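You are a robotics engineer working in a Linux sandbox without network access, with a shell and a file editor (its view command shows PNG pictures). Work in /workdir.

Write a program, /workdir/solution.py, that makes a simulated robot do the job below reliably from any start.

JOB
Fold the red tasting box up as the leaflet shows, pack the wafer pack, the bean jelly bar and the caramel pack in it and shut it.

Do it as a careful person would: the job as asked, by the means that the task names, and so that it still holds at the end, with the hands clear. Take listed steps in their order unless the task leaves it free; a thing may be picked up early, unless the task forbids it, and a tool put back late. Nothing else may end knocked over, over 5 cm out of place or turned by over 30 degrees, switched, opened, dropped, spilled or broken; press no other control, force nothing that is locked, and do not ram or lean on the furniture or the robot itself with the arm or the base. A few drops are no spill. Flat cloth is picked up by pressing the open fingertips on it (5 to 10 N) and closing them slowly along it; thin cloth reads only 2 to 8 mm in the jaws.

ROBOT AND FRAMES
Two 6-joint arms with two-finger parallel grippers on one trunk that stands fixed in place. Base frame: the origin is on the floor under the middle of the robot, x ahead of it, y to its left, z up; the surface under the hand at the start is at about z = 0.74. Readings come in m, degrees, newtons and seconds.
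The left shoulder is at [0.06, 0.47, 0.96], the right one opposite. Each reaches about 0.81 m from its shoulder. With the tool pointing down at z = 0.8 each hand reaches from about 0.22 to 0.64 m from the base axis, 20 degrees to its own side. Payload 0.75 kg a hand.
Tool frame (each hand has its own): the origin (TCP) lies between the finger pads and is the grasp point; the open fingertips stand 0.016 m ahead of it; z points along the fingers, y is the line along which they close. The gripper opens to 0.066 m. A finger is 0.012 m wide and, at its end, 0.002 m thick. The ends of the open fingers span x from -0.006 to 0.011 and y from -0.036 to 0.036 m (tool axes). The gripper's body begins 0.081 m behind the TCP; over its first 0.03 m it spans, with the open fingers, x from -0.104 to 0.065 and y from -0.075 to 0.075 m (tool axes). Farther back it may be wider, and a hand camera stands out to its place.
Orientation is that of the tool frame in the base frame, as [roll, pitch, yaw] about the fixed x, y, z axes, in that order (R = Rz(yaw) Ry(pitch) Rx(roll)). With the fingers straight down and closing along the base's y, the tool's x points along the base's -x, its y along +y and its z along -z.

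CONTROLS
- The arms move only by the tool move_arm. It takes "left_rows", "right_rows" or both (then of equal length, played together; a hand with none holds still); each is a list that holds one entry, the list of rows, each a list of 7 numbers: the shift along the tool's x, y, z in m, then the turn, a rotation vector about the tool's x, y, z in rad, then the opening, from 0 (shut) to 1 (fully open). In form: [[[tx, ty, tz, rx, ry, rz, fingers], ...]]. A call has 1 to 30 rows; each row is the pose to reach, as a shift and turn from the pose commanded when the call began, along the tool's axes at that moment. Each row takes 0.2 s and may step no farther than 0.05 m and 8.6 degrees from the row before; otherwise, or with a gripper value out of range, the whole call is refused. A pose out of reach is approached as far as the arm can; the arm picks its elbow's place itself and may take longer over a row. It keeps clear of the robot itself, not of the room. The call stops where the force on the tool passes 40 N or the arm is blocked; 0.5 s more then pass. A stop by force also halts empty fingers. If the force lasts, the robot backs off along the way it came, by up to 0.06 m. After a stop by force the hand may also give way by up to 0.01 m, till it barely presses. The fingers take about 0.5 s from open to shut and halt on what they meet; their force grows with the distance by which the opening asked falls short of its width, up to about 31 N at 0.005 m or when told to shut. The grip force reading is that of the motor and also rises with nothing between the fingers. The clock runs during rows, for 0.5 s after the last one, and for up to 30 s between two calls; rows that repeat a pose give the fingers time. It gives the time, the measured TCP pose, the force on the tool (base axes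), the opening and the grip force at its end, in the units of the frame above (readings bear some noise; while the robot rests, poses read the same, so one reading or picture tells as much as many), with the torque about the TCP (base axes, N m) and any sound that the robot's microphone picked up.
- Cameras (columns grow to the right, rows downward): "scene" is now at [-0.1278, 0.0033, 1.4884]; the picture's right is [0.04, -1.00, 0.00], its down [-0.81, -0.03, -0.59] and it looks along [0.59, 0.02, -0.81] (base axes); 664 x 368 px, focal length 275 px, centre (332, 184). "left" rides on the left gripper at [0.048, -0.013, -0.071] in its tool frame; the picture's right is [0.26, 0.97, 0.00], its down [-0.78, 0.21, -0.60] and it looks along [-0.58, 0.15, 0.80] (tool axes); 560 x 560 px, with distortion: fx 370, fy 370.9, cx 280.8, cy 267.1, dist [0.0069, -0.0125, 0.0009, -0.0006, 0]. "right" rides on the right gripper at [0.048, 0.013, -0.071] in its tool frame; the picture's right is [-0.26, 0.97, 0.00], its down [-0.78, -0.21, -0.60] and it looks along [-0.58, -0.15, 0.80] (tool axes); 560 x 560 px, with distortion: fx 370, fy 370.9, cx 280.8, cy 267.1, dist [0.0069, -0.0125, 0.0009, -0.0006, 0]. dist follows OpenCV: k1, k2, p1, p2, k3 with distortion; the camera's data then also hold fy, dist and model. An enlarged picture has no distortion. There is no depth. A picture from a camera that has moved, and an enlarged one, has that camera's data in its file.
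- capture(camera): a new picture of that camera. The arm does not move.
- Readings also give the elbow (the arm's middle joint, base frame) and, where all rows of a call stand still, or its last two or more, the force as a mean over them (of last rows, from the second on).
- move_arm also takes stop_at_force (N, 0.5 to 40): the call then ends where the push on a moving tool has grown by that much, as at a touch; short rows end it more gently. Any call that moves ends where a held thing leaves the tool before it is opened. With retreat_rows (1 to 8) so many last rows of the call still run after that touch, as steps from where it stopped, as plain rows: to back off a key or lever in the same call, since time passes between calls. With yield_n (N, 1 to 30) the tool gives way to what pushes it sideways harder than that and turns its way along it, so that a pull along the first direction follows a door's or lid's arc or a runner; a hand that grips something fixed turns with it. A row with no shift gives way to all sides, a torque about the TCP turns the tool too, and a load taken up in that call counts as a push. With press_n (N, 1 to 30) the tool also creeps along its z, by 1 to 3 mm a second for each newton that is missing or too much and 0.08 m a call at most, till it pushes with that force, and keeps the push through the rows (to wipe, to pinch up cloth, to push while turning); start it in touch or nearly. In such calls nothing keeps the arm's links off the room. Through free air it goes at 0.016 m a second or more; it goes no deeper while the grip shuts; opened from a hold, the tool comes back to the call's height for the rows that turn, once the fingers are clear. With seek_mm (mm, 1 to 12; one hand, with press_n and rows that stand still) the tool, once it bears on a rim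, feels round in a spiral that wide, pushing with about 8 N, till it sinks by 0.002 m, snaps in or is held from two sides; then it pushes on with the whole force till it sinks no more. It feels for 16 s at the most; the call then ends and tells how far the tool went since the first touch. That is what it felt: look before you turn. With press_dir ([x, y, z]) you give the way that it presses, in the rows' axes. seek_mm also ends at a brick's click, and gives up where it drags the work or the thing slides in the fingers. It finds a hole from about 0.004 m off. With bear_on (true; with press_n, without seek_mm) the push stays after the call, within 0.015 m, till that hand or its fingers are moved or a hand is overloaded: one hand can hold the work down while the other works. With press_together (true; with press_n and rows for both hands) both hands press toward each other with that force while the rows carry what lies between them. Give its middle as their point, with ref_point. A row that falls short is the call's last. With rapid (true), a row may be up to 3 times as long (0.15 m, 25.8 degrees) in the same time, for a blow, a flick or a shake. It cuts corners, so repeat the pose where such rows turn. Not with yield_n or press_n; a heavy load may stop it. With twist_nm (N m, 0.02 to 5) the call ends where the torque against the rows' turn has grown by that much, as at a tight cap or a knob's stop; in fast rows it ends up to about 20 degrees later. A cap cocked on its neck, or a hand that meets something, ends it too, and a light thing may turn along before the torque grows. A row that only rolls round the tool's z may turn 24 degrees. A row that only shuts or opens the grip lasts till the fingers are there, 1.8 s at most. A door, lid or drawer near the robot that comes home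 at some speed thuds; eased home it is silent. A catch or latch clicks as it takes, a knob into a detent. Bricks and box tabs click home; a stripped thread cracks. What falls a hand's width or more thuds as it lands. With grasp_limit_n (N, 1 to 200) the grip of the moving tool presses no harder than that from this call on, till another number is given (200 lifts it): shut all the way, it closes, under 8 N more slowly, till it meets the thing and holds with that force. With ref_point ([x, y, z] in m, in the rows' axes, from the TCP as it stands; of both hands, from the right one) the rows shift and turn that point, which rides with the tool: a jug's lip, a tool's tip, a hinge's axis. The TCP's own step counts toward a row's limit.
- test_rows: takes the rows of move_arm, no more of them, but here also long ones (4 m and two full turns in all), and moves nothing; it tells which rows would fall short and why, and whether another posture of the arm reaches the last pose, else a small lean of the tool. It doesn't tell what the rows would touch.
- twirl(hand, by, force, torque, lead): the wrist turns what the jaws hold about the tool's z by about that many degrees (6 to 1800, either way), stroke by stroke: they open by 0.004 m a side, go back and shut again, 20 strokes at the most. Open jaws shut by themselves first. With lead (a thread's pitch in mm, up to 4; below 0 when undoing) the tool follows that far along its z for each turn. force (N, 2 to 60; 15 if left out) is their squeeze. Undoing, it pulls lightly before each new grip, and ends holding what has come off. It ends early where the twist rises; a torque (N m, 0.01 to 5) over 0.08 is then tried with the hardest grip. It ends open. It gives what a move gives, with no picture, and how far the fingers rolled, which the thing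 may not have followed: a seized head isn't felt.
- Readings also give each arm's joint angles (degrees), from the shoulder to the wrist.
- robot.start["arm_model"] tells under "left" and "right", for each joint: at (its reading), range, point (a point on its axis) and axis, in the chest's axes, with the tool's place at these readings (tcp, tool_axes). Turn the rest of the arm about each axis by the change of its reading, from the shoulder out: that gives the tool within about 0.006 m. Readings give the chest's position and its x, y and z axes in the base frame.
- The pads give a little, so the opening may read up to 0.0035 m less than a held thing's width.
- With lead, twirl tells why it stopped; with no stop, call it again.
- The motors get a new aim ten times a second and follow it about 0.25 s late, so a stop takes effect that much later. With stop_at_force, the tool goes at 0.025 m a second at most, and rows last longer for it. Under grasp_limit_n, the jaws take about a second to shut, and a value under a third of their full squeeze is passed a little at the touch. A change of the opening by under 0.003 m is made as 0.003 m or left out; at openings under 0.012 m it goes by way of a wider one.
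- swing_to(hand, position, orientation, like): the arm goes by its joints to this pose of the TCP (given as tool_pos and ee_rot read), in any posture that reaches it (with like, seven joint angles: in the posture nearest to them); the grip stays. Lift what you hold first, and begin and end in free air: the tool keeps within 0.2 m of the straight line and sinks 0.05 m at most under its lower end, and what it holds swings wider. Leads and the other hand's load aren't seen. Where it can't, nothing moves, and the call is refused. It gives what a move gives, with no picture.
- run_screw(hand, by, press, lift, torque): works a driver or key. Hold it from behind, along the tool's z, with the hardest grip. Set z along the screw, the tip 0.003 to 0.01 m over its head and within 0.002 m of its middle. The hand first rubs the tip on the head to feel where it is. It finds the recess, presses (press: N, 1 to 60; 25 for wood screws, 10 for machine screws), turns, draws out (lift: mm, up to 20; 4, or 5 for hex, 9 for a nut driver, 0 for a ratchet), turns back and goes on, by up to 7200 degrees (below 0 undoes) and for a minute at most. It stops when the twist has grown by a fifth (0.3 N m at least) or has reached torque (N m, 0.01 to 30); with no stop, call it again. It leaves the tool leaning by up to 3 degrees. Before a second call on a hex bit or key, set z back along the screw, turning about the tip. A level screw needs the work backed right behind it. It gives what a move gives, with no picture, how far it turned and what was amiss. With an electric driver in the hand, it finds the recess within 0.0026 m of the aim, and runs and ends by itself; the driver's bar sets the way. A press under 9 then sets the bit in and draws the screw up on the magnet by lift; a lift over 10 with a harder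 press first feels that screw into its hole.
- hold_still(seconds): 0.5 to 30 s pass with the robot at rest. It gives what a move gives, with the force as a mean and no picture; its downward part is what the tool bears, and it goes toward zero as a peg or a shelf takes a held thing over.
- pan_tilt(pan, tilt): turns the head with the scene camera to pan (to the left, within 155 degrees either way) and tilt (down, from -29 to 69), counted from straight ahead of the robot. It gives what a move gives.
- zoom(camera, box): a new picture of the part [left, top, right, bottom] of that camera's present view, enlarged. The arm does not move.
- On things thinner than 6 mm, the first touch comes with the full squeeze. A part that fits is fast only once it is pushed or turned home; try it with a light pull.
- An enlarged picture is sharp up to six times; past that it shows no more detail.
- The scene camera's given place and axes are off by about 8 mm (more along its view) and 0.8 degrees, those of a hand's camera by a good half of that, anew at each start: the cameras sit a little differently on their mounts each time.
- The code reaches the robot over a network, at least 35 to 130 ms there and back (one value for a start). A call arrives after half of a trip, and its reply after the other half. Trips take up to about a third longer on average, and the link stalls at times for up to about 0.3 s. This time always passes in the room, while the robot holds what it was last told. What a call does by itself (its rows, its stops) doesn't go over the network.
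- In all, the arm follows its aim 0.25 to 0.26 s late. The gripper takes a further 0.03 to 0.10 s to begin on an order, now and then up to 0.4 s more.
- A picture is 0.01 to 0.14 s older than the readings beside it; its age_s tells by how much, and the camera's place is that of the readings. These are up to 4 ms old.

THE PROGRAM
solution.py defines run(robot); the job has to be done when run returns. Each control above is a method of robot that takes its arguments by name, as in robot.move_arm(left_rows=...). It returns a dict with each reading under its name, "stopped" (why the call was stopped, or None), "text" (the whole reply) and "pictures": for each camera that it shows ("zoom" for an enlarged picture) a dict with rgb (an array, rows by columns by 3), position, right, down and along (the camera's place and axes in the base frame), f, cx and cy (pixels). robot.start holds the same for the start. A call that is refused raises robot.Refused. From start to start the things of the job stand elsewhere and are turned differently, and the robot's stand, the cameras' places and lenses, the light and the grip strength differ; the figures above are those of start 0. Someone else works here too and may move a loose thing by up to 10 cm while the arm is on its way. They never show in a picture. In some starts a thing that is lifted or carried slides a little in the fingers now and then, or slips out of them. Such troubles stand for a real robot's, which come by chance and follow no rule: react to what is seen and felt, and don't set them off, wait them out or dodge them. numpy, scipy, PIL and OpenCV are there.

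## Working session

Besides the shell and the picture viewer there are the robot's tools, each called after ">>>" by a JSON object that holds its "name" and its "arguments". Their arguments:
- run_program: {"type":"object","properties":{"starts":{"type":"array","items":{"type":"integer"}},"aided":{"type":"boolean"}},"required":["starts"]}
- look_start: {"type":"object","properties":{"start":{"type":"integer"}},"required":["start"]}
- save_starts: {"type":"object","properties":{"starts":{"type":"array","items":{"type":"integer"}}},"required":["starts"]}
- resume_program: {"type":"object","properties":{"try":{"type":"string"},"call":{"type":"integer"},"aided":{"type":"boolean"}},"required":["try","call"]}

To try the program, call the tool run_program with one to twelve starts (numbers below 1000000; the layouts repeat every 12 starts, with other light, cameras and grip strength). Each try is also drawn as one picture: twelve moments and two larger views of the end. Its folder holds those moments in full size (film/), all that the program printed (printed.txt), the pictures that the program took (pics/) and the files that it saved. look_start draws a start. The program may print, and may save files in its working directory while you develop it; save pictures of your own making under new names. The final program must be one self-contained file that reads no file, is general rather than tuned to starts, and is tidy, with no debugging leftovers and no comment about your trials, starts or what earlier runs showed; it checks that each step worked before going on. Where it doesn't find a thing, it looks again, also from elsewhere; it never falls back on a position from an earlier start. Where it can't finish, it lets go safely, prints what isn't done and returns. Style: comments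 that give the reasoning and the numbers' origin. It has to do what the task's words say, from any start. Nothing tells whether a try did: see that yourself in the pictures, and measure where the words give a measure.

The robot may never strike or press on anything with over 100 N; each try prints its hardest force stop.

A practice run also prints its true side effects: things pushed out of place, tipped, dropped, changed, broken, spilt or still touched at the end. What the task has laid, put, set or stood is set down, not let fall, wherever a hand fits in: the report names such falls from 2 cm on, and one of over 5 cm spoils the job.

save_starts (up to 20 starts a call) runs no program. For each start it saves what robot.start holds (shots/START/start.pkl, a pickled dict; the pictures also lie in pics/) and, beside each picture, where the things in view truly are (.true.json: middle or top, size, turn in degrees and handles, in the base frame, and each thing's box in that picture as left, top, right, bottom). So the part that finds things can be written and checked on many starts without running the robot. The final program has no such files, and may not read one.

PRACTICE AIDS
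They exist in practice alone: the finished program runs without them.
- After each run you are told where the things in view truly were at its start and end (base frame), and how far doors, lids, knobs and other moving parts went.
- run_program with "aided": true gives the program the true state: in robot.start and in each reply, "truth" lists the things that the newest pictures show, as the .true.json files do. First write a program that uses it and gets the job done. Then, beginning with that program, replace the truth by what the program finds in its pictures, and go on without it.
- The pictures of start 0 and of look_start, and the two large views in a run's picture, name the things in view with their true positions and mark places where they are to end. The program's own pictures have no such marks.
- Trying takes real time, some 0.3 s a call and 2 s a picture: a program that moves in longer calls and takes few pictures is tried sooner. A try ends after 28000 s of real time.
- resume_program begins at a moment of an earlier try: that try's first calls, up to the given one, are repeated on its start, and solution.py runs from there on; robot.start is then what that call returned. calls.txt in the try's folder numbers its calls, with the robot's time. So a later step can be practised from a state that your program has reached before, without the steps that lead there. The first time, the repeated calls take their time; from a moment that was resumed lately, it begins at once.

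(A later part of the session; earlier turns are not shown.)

>>> {"name": "run_program", "arguments": {"starts": [5,0,1,2,3,4], "aided": true}}

```text
start 5: the program ran to its end; ended at 997 s after 508 calls; force stops 0; side effects: none; picture: runs/059_start5/film.png
truly, at the start (base frame, m): red tasting box middle [0.399, 0.015, 0.741], turned -6.0 degrees; wafer pack middle [0.604, -0.246, 0.75], turned 32.0 degrees; red tasting box inside top [0.399, 0.017, 0.743], turned -6.0 degrees; bean jelly bar middle [0.367, -0.227, 0.75], turned -24.0 degrees; caramel pack middle [0.348, 0.454, 0.749], turned -6.0 degrees; red tasting box inner wall middle [0.383, -0.146, 0.741], turned to 0.0 degrees (shut 90.0, open 0.0); red tasting box wall top middle [0.385, -0.118, 0.741], turned to -0.0 degrees (shut 90.0, open 0.0); red tasting box front wall middle [0.388, -0.091, 0.741], turned to -0.0 degrees (shut 90.0, open 0.0); red tasting box left front ear middle [0.273, -0.08, 0.741], turned to -0.0 degrees (shut 90.0, open 0.0); red tasting box right front ear middle [0.504, -0.104, 0.741], turned to -0.0 degrees (shut 90.0, open 0.0); red tasting box left back ear middle [0.295, 0.132, 0.741], turned to 0.0 degrees (shut 90.0, open 0.0); red tasting box back wall middle [0.41, 0.121, 0.741], turned to -0.0 degrees (shut 90.0, open 0.0); red tasting box left lid wing middle [0.316, 0.235, 0.741], turned to 0.0 degrees (shut 90.0, open 0.0); red tasting box lid middle [0.421, 0.221, 0.741], turned to 0.0 degrees (shut 90.0, open 0.0); red tasting box left side middle [0.284, 0.027, 0.741], turned to 0.0 degrees (shut 90.0, open 0.0); red tasting box right side middle [0.515, 0.003, 0.741], turned to 0.0 degrees (shut 90.0, open 0.0)
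truly, at the end (base frame, m): red tasting box middle [0.371, 0.002, 0.741], turned -1.0 degrees; red tasting box inside top [0.371, 0.004, 0.743], turned -1.0 degrees; bean jelly bar middle [0.368, 0.013, 0.753], turned 88.0 degrees; short divider middle [0.307, -0.47, 0.762], turned -90.0 degrees; short divider middle [0.343, -0.47, 0.762], turned -90.0 degrees; short divider middle [0.379, -0.47, 0.762], turned -90.0 degrees; short divider stand middle [0.343, -0.47, 0.748], turned -90.0 degrees; clear cover middle [0.52, -0.47, 0.775], turned -90.0 degrees; long divider middle [0.317, -0.76, 0.762], turned -90.0 degrees; long divider middle [0.353, -0.76, 0.762], turned -90.0 degrees; long divider stand middle [0.335, -0.76, 0.748], turned -90.0 degrees; red tasting box wall top middle [0.369, -0.076, 0.791], turned to 85.2 degrees (shut 90.0, open 0.0); red tasting box left front ear middle [0.307, -0.075, 0.766], turned to 89.6 degrees (shut 90.0, open 0.0); red tasting box front wall middle [0.369, -0.079, 0.766], turned to 89.4 degrees (shut 90.0, open 0.0); wooden gift tray middle [0.5, -0.76, 0.757], turned -90.0 degrees; red tasting box left back ear middle [0.308, 0.082, 0.766], turned to 89.5 degrees (shut 90.0, open 0.0)
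truly, parts that move: red tasting box inner wall turns from 90 (shut) to 0 (open) degrees: 0 at the start, 0 to 110.7 on the way, 93.9 at the end; red tasting box wall top turns from 90 (shut) to 0 (open) degrees: -0 at the start, -0.2 to 97.4 on the way, 85.2 at the end; red tasting box front wall turns from 90 (shut) to 0 (open) degrees: -0 at the start, -0.1 to 90.5 on the way, 89.4 at the end; red tasting box left front ear turns from 90 (shut) to 0 (open) degrees: -0 at the start, -34.3 to 147 on the way, 89.6 at the end; red tasting box right front ear turns from 90 (shut) to 0 (open) degrees: -0 at the start, -31.5 to 147.6 on the way, 89.6 at the end; red tasting box left back ear turns from 90 (shut) to 0 (open) degrees: 0 at the start, -34.2 to 147.1 on the way, 89.5 at the end; red tasting box back wall turns from 90 (shut) to 0 (open) degrees: -0 at the start, -2.2 to 90.5 on the way, 88.2 at the end; red tasting box left lid wing turns from 90 (shut) to 0 (open) degrees: 0 at the start, -0.2 to 159.3 on the way, 89.4 at the end
103 >403,21,-5.6  off +3.1,+6.2,+0.3
113 shift>423,23,-1.6 
129 fold_side>423,22,-1.6 N=10
144 fold_side>426,22,-1.4 N=42
159 fold_side>426,23,-1.3 N=87 nb=-16 nf=-17
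170 shift>355,40,-0.0 
188 fold_side>354,42,1.4 
204 fold_side>352,43,2.1 
219 fold_side>351,44,2.6 F=44
234 fold_side>351,45,2.9 F=88 fb=-17 ff=-17
245 shift>375,13,-0.2 
262 fold_ear>375,13,-0.2 nb=86
279 fold_ear>375,14,-0.2 fb=85
296 fold_ear>375,13,-0.2 nf=85
313 fold_ear>375,12,-0.6 ff=85
334 raise_fron>377,12,-0.5 fr=48 rim=17 in=14 ERR in+4
351 roll_front>376,11,-0.6 
391 fold_lid_p>379,10,-0.8 nw=68 fw=69 fl=69
406 overbend_w>379,10,-0.9 nw=95
421 overbend_w>380,11,-0.8 fw=93
439 raise_back>380,9,-0.5 bk=38 nw=89
453 put_in>380,9,-0.5 
467 put_in>376,9,-0.3 
482 put_in>374,9,-0.5 
508 shut>375,8,-0.8 in=2 bk=89 lid=95 fl=86 ERR in-92
The box is folded, packed and shut.

start 0: the program ran to its end; ended at 997 s after 510 calls; force stops 0; side effects: none; picture: runs/059_start0/film.png
truly, at the start (base frame, m): red tasting box middle [0.473, -0.003, 0.741], turned 2.0 degrees; wafer pack middle [0.492, -0.274, 0.75], turned -8.0 degrees; red tasting box inside top [0.473, -0.001, 0.743], turned 2.0 degrees; bean jelly bar middle [0.348, -0.263, 0.75], turned 17.0 degrees; caramel pack middle [0.549, 0.433, 0.749], turned -29.0 degrees; red tasting box left lid wing middle [0.36, 0.204, 0.741], turned to 0.0 degrees (shut 90.0, open 0.0); red tasting box left back ear middle [0.353, 0.099, 0.741], turned to 0.0 degrees (shut 90.0, open 0.0); red tasting box lid middle [0.466, 0.204, 0.741], turned to 0.0 degrees (shut 90.0, open 0.0); red tasting box back wall middle [0.469, 0.103, 0.741], turned to -0.0 degrees (shut 90.0, open 0.0); red tasting box lid flap middle [0.463, 0.3, 0.741], turned to 0.0 degrees (shut 90.0, open 0.0); red tasting box left side middle [0.356, -0.007, 0.741], turned to 0.0 degrees (shut 90.0, open 0.0); red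 tasting box right lid wing middle [0.572, 0.21, 0.741], turned to 0.0 degrees (shut 90.0, open 0.0); red tasting box right back ear middle [0.585, 0.106, 0.741], turned to 0.0 degrees (shut 90.0, open 0.0); red tasting box left front ear middle [0.36, -0.114, 0.741], turned to -0.0 degrees (shut 90.0, open 0.0); red tasting box right side middle [0.589, 0.0, 0.741], turned to 0.0 degrees (shut 90.0, open 0.0); red tasting box inner wall middle [0.478, -0.165, 0.741], turned to 0.0 degrees (shut 90.0, open 0.0)
truly, at the end (base frame, m): red tasting box middle [0.384, 0.008, 0.741], turned 1.0 degrees; short divider middle [0.307, -0.47, 0.762], turned -90.0 degrees; short divider middle [0.343, -0.47, 0.762], turned -90.0 degrees; short divider middle [0.379, -0.47, 0.762], turned -90.0 degrees; short divider stand middle [0.343, -0.47, 0.748], turned -90.0 degrees; clear cover middle [0.52, -0.47, 0.775], turned -90.0 degrees; long divider middle [0.317, -0.76, 0.762], turned -90.0 degrees; long divider middle [0.353, -0.76, 0.762], turned -90.0 degrees; long divider stand middle [0.335, -0.76, 0.748], turned -90.0 degrees; wooden gift tray middle [0.5, -0.76, 0.757], turned -90.0 degrees; red tasting box wall top middle [0.386, -0.071, 0.791], turned to 79.7 degrees (shut 90.0, open 0.0); red tasting box left back ear middle [0.319, 0.085, 0.766], turned to 89.4 degrees (shut 90.0, open 0.0)
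truly, parts that move: red tasting box left lid wing turns from 90 (shut) to 0 (open) degrees: 0 at the start, -0.3 to 158.5 on the way, 89.5 at the end; red tasting box left back ear turns from 90 (shut) to 0 (open) degrees: 0 at the start, -40.8 to 146.6 on the way, 89.4 at the end; red tasting box lid turns from 90 (shut) to 0 (open) degrees: 0 at the start, -4 to 94.8 on the way, 94.8 at the end; red tasting box back wall turns from 90 (shut) to 0 (open) degrees: -0 at the start, -2.1 to 90.5 on the way, 87.6 at the end; red tasting box lid flap turns from 90 (shut) to 0 (open) degrees: 0 at the start, -10.2 to 127.5 on the way, 85 at the end; red tasting box left side turns from 90 (shut) to 0 (open) degrees: 0 at the start, 0 to 149.7 on the way, 89.8 at the end; red tasting box right lid wing turns from 90 (shut) to 0 (open) degrees: 0 at the start, 0 to 150.4 on the way, 89.6 at the end; red tasting box right back ear turns from 90 (shut) to 0 (open) degrees: 0 at the start, -32.1 to 146.7 on the way, 89.4 at the end
103 >468,-3,1.2  off -5.0,+0.1,-0.7
113 shift>435,15,0.1 
129 fold_side>435,15,0.1 N=8
144 fold_side>440,18,-0.6 N=40
154 shift>430,19,-0.3 
169 fold_side>430,19,-0.2 N=89 nb=-20 nf=-21
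180 shift>355,41,0.3 
198 fold_side>353,44,1.6 F=6
213 fold_side>350,46,3.0 F=40
223 shift>355,39,0.6 
238 fold_side>355,40,0.9 F=88 fb=-16 ff=-16
249 shift>377,15,0.4 
266 fold_ear>377,16,0.4 nb=86
283 fold_ear>377,17,0.6 fb=85
300 fold_ear>378,15,0.4 nf=85
317 fold_ear>377,14,-0.2 ff=85
337 raise_fron>378,13,0.1 fr=43 rim=21 in=16 ERR rim-9 in+10
354 roll_front>379,11,0.4 
394 fold_lid_p>382,11,0.4 nw=69 fw=69 fl=69
409 overbend_w>382,11,0.3 nw=95
424 overbend_w>382,11,0.6 fw=90
442 raise_back>383,9,1.0 bk=40 nw=90
456 put_in>383,9,1.0 
470 put_in>382,9,1.0 
484 put_in>380,9,0.9 
510 shut>380,8,0.5 rim=85 in=2 bk=89 lid=96 fl=86 ERR rim+5 in-98
The box is folded, packed and shut.

start 1: the program ran to its end; ended at 992 s after 494 calls; force stops 0; side effects: none; picture: runs/059_start1/film.png
truly, at the start (base frame, m): red tasting box middle [0.407, -0.027, 0.741], turned -1.0 degrees; wafer pack middle [0.614, -0.233, 0.75], turned -3.0 degrees; red tasting box inside top [0.407, -0.025, 0.743], turned -1.0 degrees; bean jelly bar middle [0.329, -0.254, 0.75], turned -39.0 degrees; caramel pack middle [0.553, 0.384, 0.749], turned 27.0 degrees; red tasting box left back ear middle [0.292, 0.08, 0.741], turned to 0.0 degrees (shut 90.0, open 0.0); red tasting box left lid wing middle [0.304, 0.185, 0.741], turned to 0.0 degrees (shut 90.0, open 0.0); red tasting box back wall middle [0.408, 0.079, 0.741], turned to -0.0 degrees (shut 90.0, open 0.0); red tasting box lid middle [0.41, 0.18, 0.741], turned to 0.0 degrees (shut 90.0, open 0.0); red tasting box left front ear middle [0.29, -0.133, 0.741], turned to -0.0 degrees (shut 90.0, open 0.0); red tasting box left side middle [0.291, -0.026, 0.741], turned to 0.0 degrees (shut 90.0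, open 0.0); red tasting box lid flap middle [0.411, 0.277, 0.741], turned to 0.0 degrees (shut 90.0, open 0.0); red tasting box right lid wing middle [0.516, 0.182, 0.741], turned to 0.0 degrees (shut 90.0, open 0.0); red tasting box front wall middle [0.406, -0.133, 0.741], turned to -0.0 degrees (shut 90.0, open 0.0); red tasting box right back ear middle [0.524, 0.077, 0.741], turned to 0.0 degrees (shut 90.0, open 0.0); red tasting box wall top middle [0.405, -0.161, 0.741], turned to -0.0 degrees (shut 90.0, open 0.0)
truly, at the end (base frame, m): red tasting box middle [0.374, 0.009, 0.741], turned 0.0 degrees; red tasting box inside top [0.374, 0.011, 0.743], turned 0.0 degrees; bean jelly bar middle [0.371, 0.015, 0.753], turned 91.0 degrees; short divider middle [0.307, -0.47, 0.762], turned -90.0 degrees; short divider middle [0.343, -0.47, 0.762], turned -90.0 degrees; short divider middle [0.379, -0.47, 0.762], turned -90.0 degrees; short divider stand middle [0.343, -0.47, 0.748], turned -90.0 degrees; clear cover middle [0.52, -0.47, 0.775], turned -90.0 degrees; long divider middle [0.317, -0.76, 0.762], turned -90.0 degrees; long divider middle [0.353, -0.76, 0.762], turned -90.0 degrees; long divider stand middle [0.335, -0.76, 0.748], turned -90.0 degrees; red tasting box wall top middle [0.374, -0.07, 0.791], turned to 79.9 degrees (shut 90.0, open 0.0); red tasting box left back ear middle [0.31, 0.087, 0.766], turned to 89.4 degrees (shut 90.0, open 0.0); wooden gift tray middle [0.5, -0.76, 0.757], turned -90.0 degrees; red tasting box left front ear middle [0.311, -0.069, 0.766], turned to 89.6 degrees (shut 90.0, open 0.0); red tasting box back wall middle [0.374, 0.092, 0.766], turned to 87.6 degrees (shut 90.0, open 0.0)
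truly, parts that move: red tasting box left back ear turns from 90 (shut) to 0 (open) degrees: 0 at the start, -47 to 147.2 on the way, 89.4 at the end; red tasting box left lid wing turns from 90 (shut) to 0 (open) degrees: 0 at the start, 0 to 158.3 on the way, 90 at the end; red tasting box back wall turns from 90 (shut) to 0 (open) degrees: -0 at the start, -2.1 to 90.5 on the way, 87.6 at the end; red tasting box lid turns from 90 (shut) to 0 (open) degrees: 0 at the start, -2.6 to 94.9 on the way, 94.9 at the end; red tasting box left front ear turns from 90 (shut) to 0 (open) degrees: -0 at the start, -47 to 146.8 on the way, 89.6 at the end; red tasting box left side turns from 90 (shut) to 0 (open) degrees: 0 at the start, 0 to 151.3 on the way, 89.9 at the end; red tasting box lid flap turns from 90 (shut) to 0 (open) degrees: 0 at the start, -14.1 to 127.6 on the way, 84.9 at the end; red tasting box right lid wing turns from 90 (shut) to 0 (open) degrees: 0 at the start, 0 to 152.9 on the way, 91.1 at the end
103 >411,-22,-0.2  off +4.3,+5.3,+0.6
113 shift>430,14,0.9 
129 fold_side>432,13,1.0 N=4
144 fold_side>438,16,0.4 N=35
159 fold_side>438,17,0.5 N=89 nb=-24 nf=-24
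170 shift>355,40,0.0 
188 fold_side>353,42,1.0 F=6
203 fold_side>352,44,1.9 F=40
218 fold_side>351,45,2.4 F=89 fb=-19 ff=-18
229 shift>376,14,0.3 
246 fold_ear>376,14,0.4 nb=86
263 fold_ear>376,15,0.6 fb=86
280 fold_ear>376,15,0.6 nf=84
297 fold_ear>376,15,0.5 ff=85
317 raise_fron>377,15,0.4 fr=39 rim=24 in=17 ERR rim-8 in+10
336 roll_front>377,14,0.4 
376 fold_lid_p>380,13,0.4 nw=69 fw=68 fl=68
391 overbend_w>382,14,0.2 nw=95
406 overbend_w>382,15,0.4 fw=91
424 raise_back>383,13,0.9 bk=39 nw=90
438 put_in>383,13,0.9 
453 put_in>378,13,0.4 
468 put_in>378,13,0.6 
494 shut>378,15,0.5 N=105 in=7 bk=90 lid=94 fl=86 ERR N+15 in-92
The box is folded, packed and shut.

start 2: the program ran to its end; ended at 585 s after 349 calls; force stops 1, the hardest at 40 N; side effects: none; picture: runs/059_start2/film.png
truly, at the start (base frame, m): red tasting box middle [0.452, 0.098, 0.741], turned 0.0 degrees; wafer pack middle [0.537, -0.266, 0.75], turned 5.0 degrees; red tasting box inside top [0.452, 0.1, 0.743], turned 0.0 degrees; bean jelly bar middle [0.379, -0.227, 0.75], turned -17.0 degrees; caramel pack middle [0.451, 0.53, 0.749], turned 34.0 degrees; red tasting box left back ear middle [0.336, 0.204, 0.741], turned to 0.0 degrees (shut 90.0, open 0.0); red tasting box left front ear middle [0.336, -0.009, 0.741], turned to -0.0 degrees (shut 90.0, open 0.0); red tasting box inner wall middle [0.452, -0.063, 0.741], turned to 0.0 degrees (shut 90.0, open 0.0); red tasting box back wall middle [0.452, 0.205, 0.741], turned to -0.0 degrees (shut 90.0, open 0.0); red tasting box wall top middle [0.452, -0.036, 0.741], turned to -0.0 degrees (shut 90.0, open 0.0); red tasting box left lid wing middle [0.346, 0.309, 0.741], turned to 0.0 degrees (shut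 90.0, open 0.0); red tasting box front wall middle [0.452, -0.008, 0.741], turned to -0.0 degrees (shut 90.0, open 0.0); red tasting box left side middle [0.336, 0.098, 0.741], turned to 0.0 degrees (shut 90.0, open 0.0); red tasting box lid middle [0.451, 0.306, 0.741], turned to 0.0 degrees (shut 90.0, open 0.0); red tasting box right back ear middle [0.568, 0.204, 0.741], turned to 0.0 degrees (shut 90.0, open 0.0); red tasting box lid flap middle [0.451, 0.402, 0.741], turned to 0.0 degrees (shut 90.0, open 0.0)
truly, at the end (base frame, m): red tasting box middle [0.383, 0.014, 0.741], turned 0.0 degrees; wafer pack middle [0.537, -0.266, 0.75], turned 5.0 degrees; red tasting box inside top [0.383, 0.016, 0.743], turned 0.0 degrees; bean jelly bar middle [0.379, -0.227, 0.75], turned -17.0 degrees; caramel pack middle [0.451, 0.53, 0.749], turned 34.0 degrees; short divider middle [0.307, -0.47, 0.762], turned -90.0 degrees; short divider middle [0.343, -0.47, 0.762], turned -90.0 degrees; short divider middle [0.379, -0.47, 0.762], turned -90.0 degrees; short divider stand middle [0.343, -0.47, 0.748], turned -90.0 degrees; clear cover middle [0.52, -0.47, 0.775], turned -90.0 degrees; red tasting box lid flap middle [0.384, 0.318, 0.742], turned to 0.2 degrees (shut 90.0, open 0.0); red tasting box left lid wing middle [0.278, 0.225, 0.742], turned to 0.3 degrees (shut 90.0, open 0.0); red tasting box lid middle [0.384, 0.222, 0.742], turned to -0.0 degrees (shut 90.0, open 0.0); long divider middle [0.317, -0.76, 0.762], turned -90.0 degrees; long divider middle [0.353, -0.76, 0.762], turned -90.0 degrees; long divider stand middle [0.335, -0.76, 0.748], turned -90.0 degrees
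truly, parts that move: red tasting box left back ear turns from 90 (shut) to 0 (open) degrees: 0 at the start, -59.7 to 0.1 on the way, -32.9 at the end; red tasting box left front ear turns from 90 (shut) to 0 (open) degrees: -0 at the start, -59.7 to 0.1 on the way, -32.3 at the end; red tasting box inner wall turns from 90 (shut) to 0 (open) degrees: 0 at the start, 0 to 0.1 on the way, 0.1 at the end; red tasting box back wall turns from 90 (shut) to 0 (open) degrees: -0 at the start, -0.3 to 0.5 on the way, 0 at the end; red tasting box wall top turns from 90 (shut) to 0 (open) degrees: -0 at the start, -0.1 to -0 on the way, -0.1 at the end; red tasting box left lid wing turns from 90 (shut) to 0 (open) degrees: 0 at the start, 0 to 0.4 on the way, 0.3 at the end; red tasting box front wall turns from 90 (shut) to 0 (open) degrees: -0 at the start, -0 to 0.5 on the way, 0.1 at the end; red tasting box left side turns from 90 (shut) to 0 (open) degrees: 0 at the start, 0 to 155 on the way, 89.1 at the end
103 >449,100,-0.0  off -2.8,+1.6,-0.3
113 shift>433,38,0.2 
123 shift>431,26,-0.0 
140 fold_side>432,26,0.1 N=6
155 fold_side>438,29,-0.3 N=38
165 shift>432,23,-0.6 
180 fold_side>434,23,-0.7 N=92 nb=-31 nf=-33
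191 shift>354,40,0.0 
209 fold_side>354,43,1.2 F=7
fold_side: stopped in row 7 (right hand): the force on the tool passed its limit at 40 N (the readings are from after the stop); the commanded pose is now the measured one; looking again
223 fold_side>349,46,3.4 F=14
233 shift>358,41,0.6 
248 fold_side>358,42,0.9 F=41
263 fold_side>354,43,2.6 F=84
274 shift>380,12,0.2 
fold_ear: joint 6 at its end (1 is at the shoulder; looking again
289 fold_ear>381,13,0.5 
fold_ear: joint 6 at its end (1 is at the shoulder; looking again
304 fold_ear>380,14,0.3 
fold_ear: joint 6 at its end (1 is at the shoulder; looking again
319 fold_ear>381,15,0.0 
fold_ear: joint 6 at its end (1 is at the shoulder; looking again
334 fold_ear>381,16,-0.1 
fold_ear: joint 6 at its end (1 is at the shoulder; looking again
349 fold_ear>381,16,-0.2 
Stopped: folding the near back ear has not worked. Not done: ears, front wall, lid and back wall, packing, shutting.

start 3: the program ran to its end; ended at 993 s after 512 calls; force stops 0; side effects: none; picture: runs/059_start3/film.png
truly, at the start (base frame, m): red tasting box middle [0.426, 0.019, 0.741], turned 23.0 degrees; wafer pack middle [0.552, -0.27, 0.75], turned 4.0 degrees; red tasting box inside top [0.426, 0.021, 0.743], turned 23.0 degrees; bean jelly bar middle [0.394, -0.242, 0.75], turned -25.0 degrees; caramel pack middle [0.487, 0.396, 0.749], turned -10.0 degrees; red tasting box left front ear middle [0.36, -0.125, 0.741], turned to -0.0 degrees (shut 90.0, open 0.0); red tasting box inner wall middle [0.488, -0.13, 0.741], turned to -0.0 degrees (shut 90.0, open 0.0); red tasting box wall top middle [0.478, -0.105, 0.741], turned to -0.0 degrees (shut 90.0, open 0.0); red tasting box front wall middle [0.467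, -0.079, 0.741], turned to -0.0 degrees (shut 90.0, open 0.0); red tasting box left side middle [0.319, -0.025, 0.741], turned to 0.0 degrees (shut 90.0, open 0.0); red tasting box lid middle [0.347, 0.21, 0.741], turned to -0.0 degrees (shut 90.0, open 0.0); red tasting box left lid wing middle [0.248, 0.173, 0.741], turned to 0.0 degrees (shut 90.0, open 0.0); red tasting box back wall middle [0.386, 0.117, 0.741], turned to -0.0 degrees (shut 90.0, open 0.0); red tasting box left back ear middle [0.279, 0.072, 0.741], turned to 0.0 degrees (shut 90.0, open 0.0); red tasting box lid flap middle [0.31, 0.3, 0.741], turned to 0.0 degrees (shut 90.0, open 0.0); red tasting box right front ear middle [0.575, -0.036, 0.741], turned to -0.0 degrees (shut 90.0, open 0.0)
truly, at the end (base frame, m): red tasting box middle [0.38, 0.01, 0.741], turned 0.0 degrees; wafer pack middle [0.323, 0.014, 0.753], turned 88.0 degrees; red tasting box inside top [0.38, 0.011, 0.743], turned 0.0 degrees; bean jelly bar middle [0.371, 0.015, 0.753], turned 89.0 degrees; short divider middle [0.307, -0.47, 0.762], turned -90.0 degrees; short divider middle [0.343, -0.47, 0.762], turned -90.0 degrees; short divider middle [0.379, -0.47, 0.762], turned -90.0 degrees; short divider stand middle [0.343, -0.47, 0.748], turned -90.0 degrees; clear cover middle [0.52, -0.47, 0.775], turned -90.0 degrees; long divider middle [0.317, -0.76, 0.762], turned -90.0 degrees; long divider middle [0.353, -0.76, 0.762], turned -90.0 degrees; long divider stand middle [0.335, -0.76, 0.748], turned -90.0 degrees; red tasting box wall top middle [0.38, -0.069, 0.791], turned to 80.8 degrees (shut 90.0, open 0.0); wooden gift tray middle [0.5, -0.76, 0.757], turned -90.0 degrees; red tasting box left back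 ear middle [0.316, 0.088, 0.766], turned to 89.4 degrees (shut 90.0, open 0.0); red tasting box left front ear middle [0.317, -0.068, 0.766], turned to 89.6 degrees (shut 90.0, open 0.0)
truly, parts that move: red tasting box left front ear turns from 90 (shut) to 0 (open) degrees: -0 at the start, -49.9 to 146.8 on the way, 89.6 at the end; red tasting box inner wall turns from 90 (shut) to 0 (open) degrees: -0 at the start, -0 to 111.1 on the way, 98.3 at the end; red tasting box wall top turns from 90 (shut) to 0 (open) degrees: -0 at the start, -0.1 to 97.4 on the way, 80.8 at the end; red tasting box front wall turns from 90 (shut) to 0 (open) degrees: -0 at the start, -0.1 to 90.6 on the way, 89.5 at the end; red tasting box left side turns from 90 (shut) to 0 (open) degrees: 0 at the start, 0 to 152.1 on the way, 89.8 at the end; red tasting box lid turns from 90 (shut) to 0 (open) degrees: -0 at the start, -2.6 to 94.9 on the way, 94.9 at the end; red tasting box left lid wing turns from 90 (shut) to 0 (open) degrees: 0 at the start, -0.8 to 157.3 on the way, 89.4 at the end; red tasting box back wall turns from 90 (shut) to 0 (open) degrees: -0 at the start, -2 to 90.5 on the way, 87.6 at the end
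103 >429,21,22.8  off +3.1,+1.9,+0.1
113 shift>435,17,6.2 
123 shift>433,18,1.8 
139 fold_side>434,17,2.1 N=5
154 fold_side>440,21,1.6 N=36
164 shift>430,20,0.8 
179 fold_side>431,21,0.8 N=91 nb=-26 nf=-25
190 shift>354,41,-0.4 
208 fold_side>353,43,0.7 F=7
223 fold_side>351,43,1.3 F=42
238 fold_side>349,43,1.9 F=88 fb=-18 ff=-17
249 shift>378,14,-0.6 
266 fold_ear>379,15,-0.4 nb=87
283 fold_ear>378,16,0.0 fb=85
300 fold_ear>379,14,0.0 nf=84
317 fold_ear>379,12,-0.4 ff=84
338 raise_fron>382,11,-0.4 fr=41 rim=23 in=17 ERR rim-7 in+10
355 roll_front>381,10,-0.3 
395 fold_lid_p>386,10,-0.2 nw=68 fw=70 fl=68
410 overbend_w>387,10,-0.3 nw=94
425 overbend_w>387,11,-0.0 fw=87
443 raise_back>387,10,0.3 bk=39 nw=90
457 put_in>387,10,0.3 
471 put_in>384,10,-0.1 
486 put_in>382,10,-0.2 
512 shut>384,11,-0.1 in=6 bk=89 lid=95 fl=86 ERR in-92
The box is folded, packed and shut.

start 4: the program ran to its end; ended at 615 s after 365 calls; force stops 0; side effects: none; picture: runs/059_start4/film.png
truly, at the start (base frame, m): red tasting box middle [0.427, 0.09, 0.741], turned 20.0 degrees; wafer pack middle [0.466, -0.214, 0.75], turned 3.0 degrees; red tasting box inside top [0.426, 0.092, 0.743], turned 20.0 degrees; bean jelly bar middle [0.321, -0.263, 0.75], turned 3.0 degrees; caramel pack middle [0.577, 0.488, 0.749], turned 0.0 degrees; red tasting box left back ear middle [0.282, 0.15, 0.741], turned to 0.0 degrees (shut 90.0, open 0.0); red tasting box back wall middle [0.391, 0.19, 0.741], turned to -0.0 degrees (shut 90.0, open 0.0); red tasting box left side middle [0.318, 0.051, 0.741], turned to 0.0 degrees (shut 90.0, open 0.0); red tasting box left lid wing middle [0.256, 0.252, 0.741], turned to 0.0 degrees (shut 90.0, open 0.0); red tasting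 box lid middle [0.357, 0.285, 0.741], turned to 0.0 degrees (shut 90.0, open 0.0); red tasting box left front ear middle [0.354, -0.05, 0.741], turned to -0.0 degrees (shut 90.0, open 0.0); red tasting box right back ear middle [0.5, 0.229, 0.741], turned to 0.0 degrees (shut 90.0, open 0.0); red tasting box right lid wing middle [0.455, 0.324, 0.741], turned to 0.0 degrees (shut 90.0, open 0.0); red tasting box lid flap middle [0.324, 0.376, 0.741], turned to 0.0 degrees (shut 90.0, open 0.0); red tasting box right side middle [0.536, 0.129, 0.741], turned to 0.0 degrees (shut 90.0, open 0.0); red tasting box front wall middle [0.463, -0.01, 0.741], turned to -0.0 degrees (shut 90.0, open 0.0)
truly, at the end (base frame, m): red tasting box middle [0.381, 0.01, 0.742], turned 1.0 degrees; wafer pack middle [0.466, -0.214, 0.75], turned 3.0 degrees; red tasting box inside top [0.38, 0.012, 0.743], turned 1.0 degrees; bean jelly bar middle [0.321, -0.263, 0.75], turned 3.0 degrees; caramel pack middle [0.577, 0.488, 0.749], turned 0.0 degrees; short divider middle [0.307, -0.47, 0.762], turned -90.0 degrees; short divider middle [0.343, -0.47, 0.762], turned -90.0 degrees; short divider middle [0.379, -0.47, 0.762], turned -90.0 degrees; short divider stand middle [0.343, -0.47, 0.748], turned -90.0 degrees; red tasting box lid flap middle [0.376, 0.314, 0.742], turned to 0.2 degrees (shut 90.0, open 0.0); clear cover middle [0.52, -0.47, 0.775], turned -90.0 degrees; red tasting box left lid wing middle [0.271, 0.219, 0.742], turned to 0.4 degrees (shut 90.0, open 0.0); red tasting box lid middle [0.377, 0.217, 0.741], turned to 0.0 degrees (shut 90.0, open 0.0); long divider middle [0.317, -0.76, 0.762], turned -90.0 degrees; long divider middle [0.353, -0.76, 0.762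], turned -90.0 degrees; red tasting box right lid wing middle [0.483, 0.222, 0.742], turned to 0.1 degrees (shut 90.0, open 0.0)
truly, parts that move: red tasting box left back ear turns from 90 (shut) to 0 (open) degrees: 0 at the start, -58.1 to 148.1 on the way, 86.9 at the end; red tasting box back wall turns from 90 (shut) to 0 (open) degrees: -0 at the start, -0.8 to 3.3 on the way, -0 at the end; red tasting box left side turns from 90 (shut) to 0 (open) degrees: 0 at the start, 0 to 154.5 on the way, 87.4 at the end; red tasting box left lid wing turns from 90 (shut) to 0 (open) degrees: 0 at the start, 0 to 0.5 on the way, 0.4 at the end; red tasting box lid turns from 90 (shut) to 0 (open) degrees: 0 at the start, -0.1 to 0.1 on the way, 0 at the end; red tasting box left front ear turns from 90 (shut) to 0 (open) degrees: -0 at the start, -58.2 to 0.1 on the way, -30.3 at the end; red tasting box right back ear turns from 90 (shut) to 0 (open) degrees: 0 at the start, -35.5 to 146.3 on the way, 85 at the end; red tasting box right lid wing turns from 90 (shut) to 0 (open) degrees: 0 at the start, 0 to 0.1 on the way, 0.1 at the end
103 >425,94,20.3  off -1.9,+3.8,+0.5
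113 shift>437,24,3.4 
123 shift>432,19,0.9 
140 fold_side>433,19,1.0 N=8
155 fold_side>436,20,0.7 N=40
170 fold_side>437,20,0.8 N=91 nb=-31 nf=-31
181 shift>354,44,-0.0 
200 fold_side>352,46,1.1 F=7
215 fold_side>350,47,2.0 F=44
230 fold_side>350,48,2.2 F=89 fb=-19 ff=-18
241 shift>379,12,-0.2 
fold_ear: joint 6 at its end (1 is at the shoulder; looking again
256 fold_ear>380,13,-0.1 
273 fold_ear>379,14,0.8 nb=88
290 fold_ear>379,14,1.0 fb=86
fold_ear: joint 6 at its end (1 is at the shoulder; looking again
305 fold_ear>379,14,1.0 
fold_ear: joint 6 at its end (1 is at the shoulder; looking again
320 fold_ear>379,14,1.2 
fold_ear: joint 6 at its end (1 is at the shoulder; looking again
335 fold_ear>379,14,1.2 
fold_ear: joint 6 at its end (1 is at the shoulder; looking again
350 fold_ear>379,14,1.3 
fold_ear: joint 6 at its end (1 is at the shoulder; looking again
365 fold_ear>380,13,1.4 
Stopped: folding the near front ear has not worked. Not done: ears, front wall, lid and back wall, packing, shutting.
```

View /workdir/runs/059_start0/film.png

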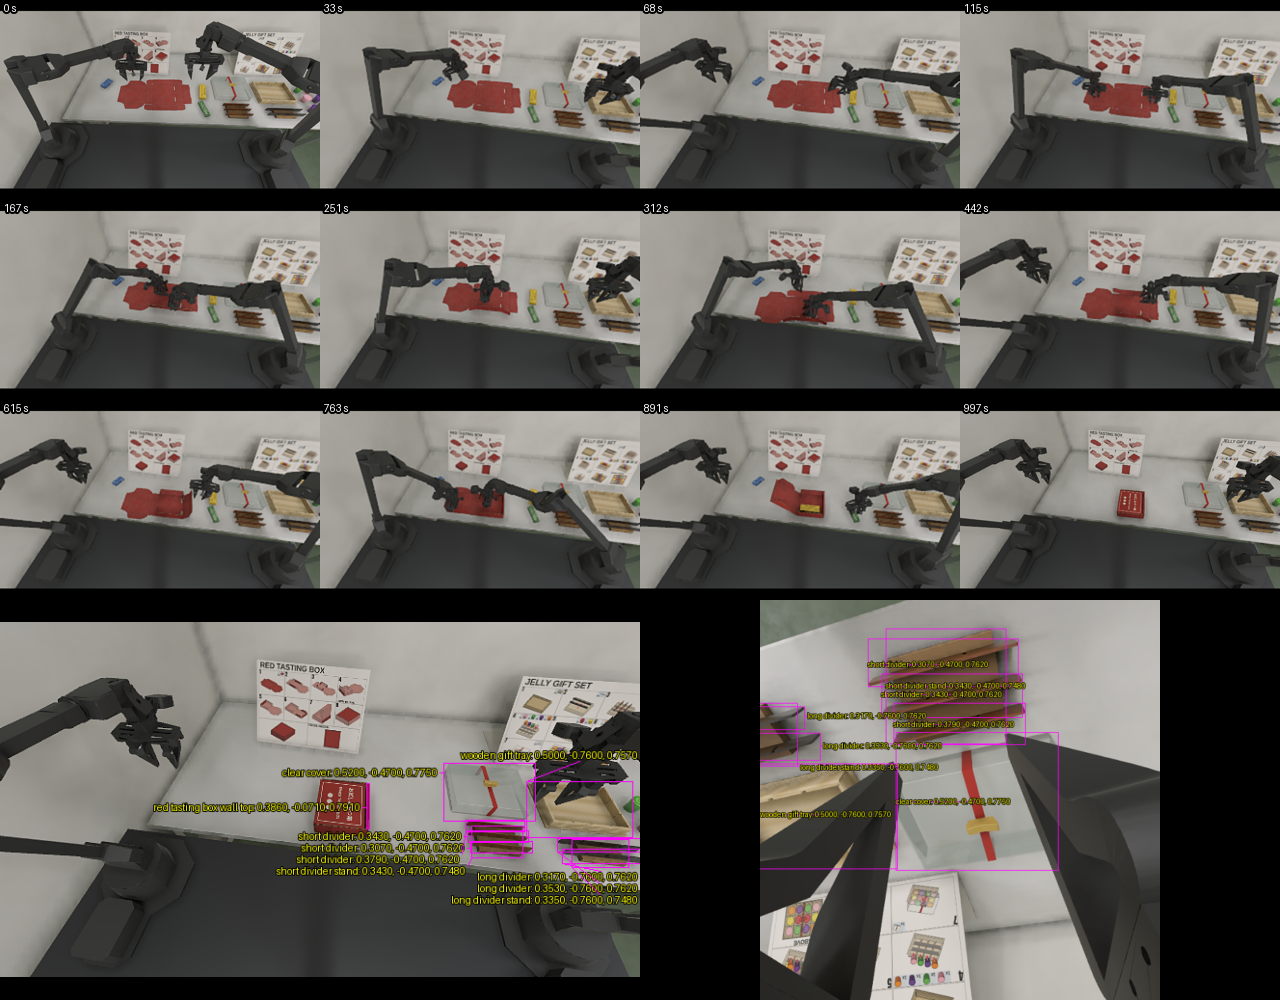

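```bash
cd /workdir; cp -r src src.bak059; grep -n -A16 "== fold_ear" runs/059_start4/log.txt | head -60 | cut -c1-220; echo; sed -n '/^191/,/^## 248/p' runs/059_start2/log.txt | cut -c1-200
```

```text
274:== fold_ear ('near back ear',)
275-242 swing<enter R e-1,-1,-1 w40.6 g0.1 F8 | 380,8,-0.7 
276-243 swing<enter L e1,1,0 w35.0 g0.0 F7 | 380,8,-0.6 
277-244 send<enter L e0,1,1 w50.4 g0.0 F4 R e-1,-2,0 w40.6 g0.1 F9 | 380,8,-0.6 
278-245 window<has_moved | 380,8,-0.6 
279-246 send<press R e1,-1,-1 w40.3 g0.0 F19 | 380,8,-0.6 
280-247 send<grip L e0,1,0 w50.4 g0.0 F4 | 380,8,-0.6 
281-248 send<grip L e-1,-1,-1 w2.1 g20.8 F4 | 380,9,-0.6 N=90 nb=-34
282-249 send<bend L e-37,61,-3 w2.1 g21.1 F5 | 380,9,-0.6 nb=-31 left hand out of reach, approached as far as the arm can: row 1 (row 1: joint 6 at its end (1 is at the shoulder); short by 0.002 m and 3.0 degrees)
283-250 send<withdraw L e-1,0,-1 w20.0 g0.0 F5 | 380,9,-0.6 nb=-29
284-251 send<park L e-1,1,0 w20.0 g0.1 F10 | 380,9,-0.5 
285-252 swing<park L e0,-1,1 w20.0 g0.0 F8 | 380,9,-0.6 
286-253 send<withdraw R e1,1,-1 w48.3 g0.1 F9 | 381,9,-0.7 
287-254 send<park R e0,3,0 w48.3 g0.1 F10 | 381,9,-0.7 
288-255 swing<park R e-1,0,1 w48.3 g0.0 F7 | 380,9,-0.8 
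289-256 window<zoom | 380,9,-0.8 
290-## 256 fold_ear>380,13,-0.1 
--
292:== fold_ear ('near back ear',)
293-257 swing<enter R e-1,0,-1 w48.3 g0.0 F9 | 381,9,-0.7 
294-258 swing<enter L e0,2,-1 w20.0 g0.0 F9 | 381,9,-0.7 
295-259 send<enter L e0,1,0 w49.9 g0.1 F4 R e-2,-2,-1 w40.3 g0.2 F8 | 381,9,-0.7 
296-260 window<has_moved | 381,9,-0.7 
297-261 send<press R e1,0,-1 w40.2 g0.0 F16 | 381,9,-0.7 
298-262 send<grip L e-1,0,0 w49.9 g0.2 F3 | 381,9,-0.7 
299-263 send<grip L e2,1,-1 w1.9 g20.5 F6 | 379,10,0.5 N=87 nb=-18
300-264 send<bend L e-2,-2,-1 w2.1 g21.2 F10 | 379,10,0.3 nb=147
301-265 wait<bend | 379,10,0.3 
302-266 send<bend L e-1,-2,-1 w1.9 g20.5 F14 | 379,10,0.3 nb=87
303-267 send<release L e-1,0,-1 w35.0 g0.1 F5 | 379,10,0.3 
304-268 send<unpress R e0,3,2 w40.3 g0.2 F6 | 379,10,0.3 
305-269 send<park L e1,-1,1 w35.0 g0.0 F11 | 379,10,0.3 
306-270 swing<park L e0,-1,1 w35.0 g0.0 F8 | 379,10,0.2 
307-271 send<park R e1,3,1 w40.3 g0.1 F9 | 379,10,0.3 
308-272 swing<park R e0,0,1 w40.3 g0.0 F7 | 380,10,0.3 
--
312:== fold_ear ('far back ear',)
313-274 swing<enter R e0,0,-1 w40.3 g0.1 F10 | 379,10,0.3 
314-275 swing<enter L e-2,-1,-2 w35.0 g0.0 F14 | 379,10,0.3 
315-276 send<enter L e-1,-1,-1 w50.1 g0.0 F4 R e-1,-1,-1 w40.3 g0.1 F7 | 379,10,0.3 
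316-277 window<has_moved | 379,10,0.3 
317-278 send<press R e0,1,-1 w40.2 g0.1 F15 | 379,11,0.3 
318-279 send<grip L e0,0,-1 w50.1 g0.0 F4 | 379,11,0.3 
319-280 send<grip L e0,1,-3 w1.9 g21.2 F7 | 379,11,0.3 fb=-19
320-281 send<bend L e-2,0,-3 w1.9 g21.1 F19 | 379,11,0.4 fb=146 fr=1
321-282 wait<bend | 379,11,0.5 
322-283 send<bend L e-1,1,-2 w1.9 g20.6 F18 | 379,11,0.5 fb=85
323-284 send<release L e0,1,0 w35.0 g0.1 F5 | 379,11,0.5 
324-285 send<unpress R e0,2,1 w40.3 g0.0 F6 | 379,11,0.5 
325-286 send<park L e1,0,0 w35.0 g0.0 F14 | 379,11,0.5 
326-287 swing<park L e0,0,1 w35.0 g0.0 F9 | 379,11,0.5 
327-288 send<park R e0,1,1 w40.3 g0.0 F10 | 379,11,0.5 
328-289 swing<park R e0,1,1 w40.3 g0.0 F7 | 379,11,0.4 
--
332:== fold_ear ('near front ear',)
333-291 swing<enter L e0,1,-1 w35.0 g0.1 F10 | 379,11,0.4 
334-292 swing<enter R e0,-1,-1 w40.3 g0.1 F8 | 379,11,0.4 
335-293 send<enter L e0,1,0 w20.0 g0.1 F4 R e-1,-1,0 w50.4 g0.1 F4 | 379,11,0.5 
336-294 window<has_moved | 379,11,0.5 
337-295 send<press L e0,1,-1 w19.8 g0.0 F14 | 379,11,0.5 

191 window<zoom | 357,38,0.0 
## 191 shift>354,40,0.0 
cpu 1
== fold_side ('far side',)
192 swing<enter R e-1,-1,-1 w34.7 g0.1 F10 | 357,38,0.0 
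193 swing<enter L e-2,0,-1 w35.0 g0.1 F14 | 357,38,0.0 
194 send<enter L e0,0,-1 w44.9 g0.1 F5 R e-3,-4,-2 w39.8 g0.1 F11 | 357,38,0.0 
195 window<has_moved | 357,38,0.0 
196 send<press R e-1,-1,-1 w39.8 g0.1 F31 | 357,38,0.0 
197 send<braced L e-2,2,2 w47.9 g7.4 F27 R e0,-1,-1 w39.4 g0.1 F40 | 357,38,-0.0 
198 send<braced L e-3,6,-4 w48.3 g7.9 F29 R e-2,0,-1 w39.1 g0.0 F36 | 356,40,1.2 F=11
199 send<braced L e-3,7,-4 w48.3 g7.6 F29 R e-2,0,-1 w39.1 g0.0 F35 | 356,40,1.3 F=13
200 send<braced L e-3,7,-4 w47.9 g7.0 F27 R e-2,0,-1 w39.1 g0.0 F36 | 356,40,1.3 F=16
201 send<braced L e-4,7,-1 w47.9 g7.4 F26 R e-2,0,-1 w39.1 g0.1 F36 | 356,40,1.3 F=22
202 wait<prise | 356,41,1.3 F=23
203 send<braced L e-1,2,0 w45.2 g0.0 F17 R e-2,1,-1 w39.1 g0.1 F32 | 356,41,1.3 F=7
204 send<unpress R e0,3,1 w39.8 g0.1 F6 | 356,41,1.3 
205 send<park L e0,0,-1 w45.2 g0.1 F15 | 356,41,1.3 
206 swing<park L e-1,0,1 w45.2 g0.1 F8 | 356,41,1.2 
207 send<park R e3,4,3 w39.8 g0.1 F13 | 356,41,1.2 
208 swing<park R e0,0,1 w39.8 g0.1 F7 | 357,42,1.4 
209 window<zoom | 357,42,1.4 
## 209 fold_side>354,43,1.2 F=7
cpu 2
== fold_side ('far side',)
210 swing<enter R e-2,0,-1 w39.8 g0.1 F11 | 356,41,1.2 
211 swing<enter L e-1,0,-1 w45.2 g0.0 F14 | 356,41,1.3 
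212 send<enter L e0,0,0 w45.2 g0.1 F5 R e-1,-1,-3 w39.8 g0.1 F11 | 356,41,1.3 
213 window<has_moved | 356,41,1.3 
214 send<press R e0,0,-1 w39.8 g0.0 F27 | 356,41,1.2 
215 send<braced L e-2,-1,2 w47.9 g6.7 F21 R e0,-1,-1 w39.8 g0.1 F29 | 356,41,1.2 
216 send<braced L e25,8,-12 w40.5 g0.4 F13 R e-4,1,0 w39.8 g0.0 F2 | 352,45,3.5 F=28 stopped: stopped in row 7 (right hand): the force on the tool passed its limit at 40 N (the readings are from after
217 send<withdraw L e1,-3,8 w47.9 g0.0 F11 | 352,45,3.5 F=14
218 send<park L e1,-5,10 w47.9 g0.0 F14 | 352,45,3.5 
219 swing<park L e0,0,1 w47.9 g0.1 F7 | 352,45,3.5 
220 send<withdraw R e5,6,11 w47.9 g0.1 F13 | 352,45,3.6 
221 send<park R e2,2,12 w47.9 g0.0 F12 | 352,45,3.5 
222 swing<park R e0,0,1 w47.9 g0.1 F8 | 352,45,3.5 
223 window<zoom | 352,45,3.5 
## 223 fold_side>349,46,3.4 F=14
cpu 2
== shift ((0.355, 0.04, 0),)
224 swing<enter L e0,1,0 w47.9 g0.0 F5 | 352,45,3.5 
225 swing<enter R e-1,0,-1 w47.9 g0.1 F10 | 352,45,3.5 
226 send<enter L e-1,0,0 w20.4 g0.1 F4 R e-1,-2,0 w19.7 g0.0 F5 | 352,45,3.5 
227 window<has_moved | 352,45,3.5 
228 send<drag L e0,0,-1 w20.4 g0.0 F8 R e2,1,0 w19.7 g0.1 F5 | 361,40,0.7 
229 send<park L e2,1,1 w20.4 g0.2 F6 | 361,39,0.7 
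230 swing<park L e0,0,2 w20.4 g0.0 F4 | 361,39,0.7 
231 send<park R e1,0,1 w19.7 g0.0 F7 | 361,39,0.7 
232 swing<park R e0,-1,1 w19.7 g0.0 F8 | 361,40,0.7 
233 window<zoom | 361,40,0.7 
## 233 shift>358,41,0.6 
cpu 0
== fold_side ('far side',)
234 swing<enter R e-2,-1,-1 w19.7 g0.1 F12 | 361,39,0.7 
235 swing<enter L e-1,0,-1 w20.4 g0.1 F14 | 361,39,0.7 
236 send<enter L e-1,1,1 w44.9 g0.0 F4 R e-1,-1,-1 w40.5 g0.1 F10 | 361,39,0.7 
237 window<has_moved | 361,39,0.7 
238 send<press R e0,0,-1 w40.1 g0.1 F28 | 361,40,0.7 
239 send<braced L e-1,0,2 w46.9 g4.7 F23 R e0,0,-1 w40.1 g0.0 F29 | 361,40,0.7 F=12
240 send<braced L e4,1,3 w28.2 g2.0 F17 R e-1,0,-1 w40.1 g0.2 F26 | 360,40,0.9 F=77
241 wait<sweep | 360,40,0.9 F=78
242 send<braced L e3,0,-2 w47.9 g0.0 F5 R e-1,0,-1 w40.1 g0.1 F27 | 360,40,0.9 F=42
243 send<unpress R e1,0,-1 w40.5 g0.0 F6 | 360,40,0.9 
244 send<park L e-1,-1,-1 w47.9 g0.0 F14 | 360,40,0.9 
245 swing<park L e0,0,1 w47.9 g0.1 F8 | 360,40,0.9 
246 send<park R e1,0,0 w40.5 g0.1 F11 | 360,40,0.9 
247 swing<park R e0,0,1 w40.5 g0.0 F6 | 360,40,0.9 
248 window<zoom | 360,40,0.9 
## 248 fold_side>358,42,0.9 F=41
```

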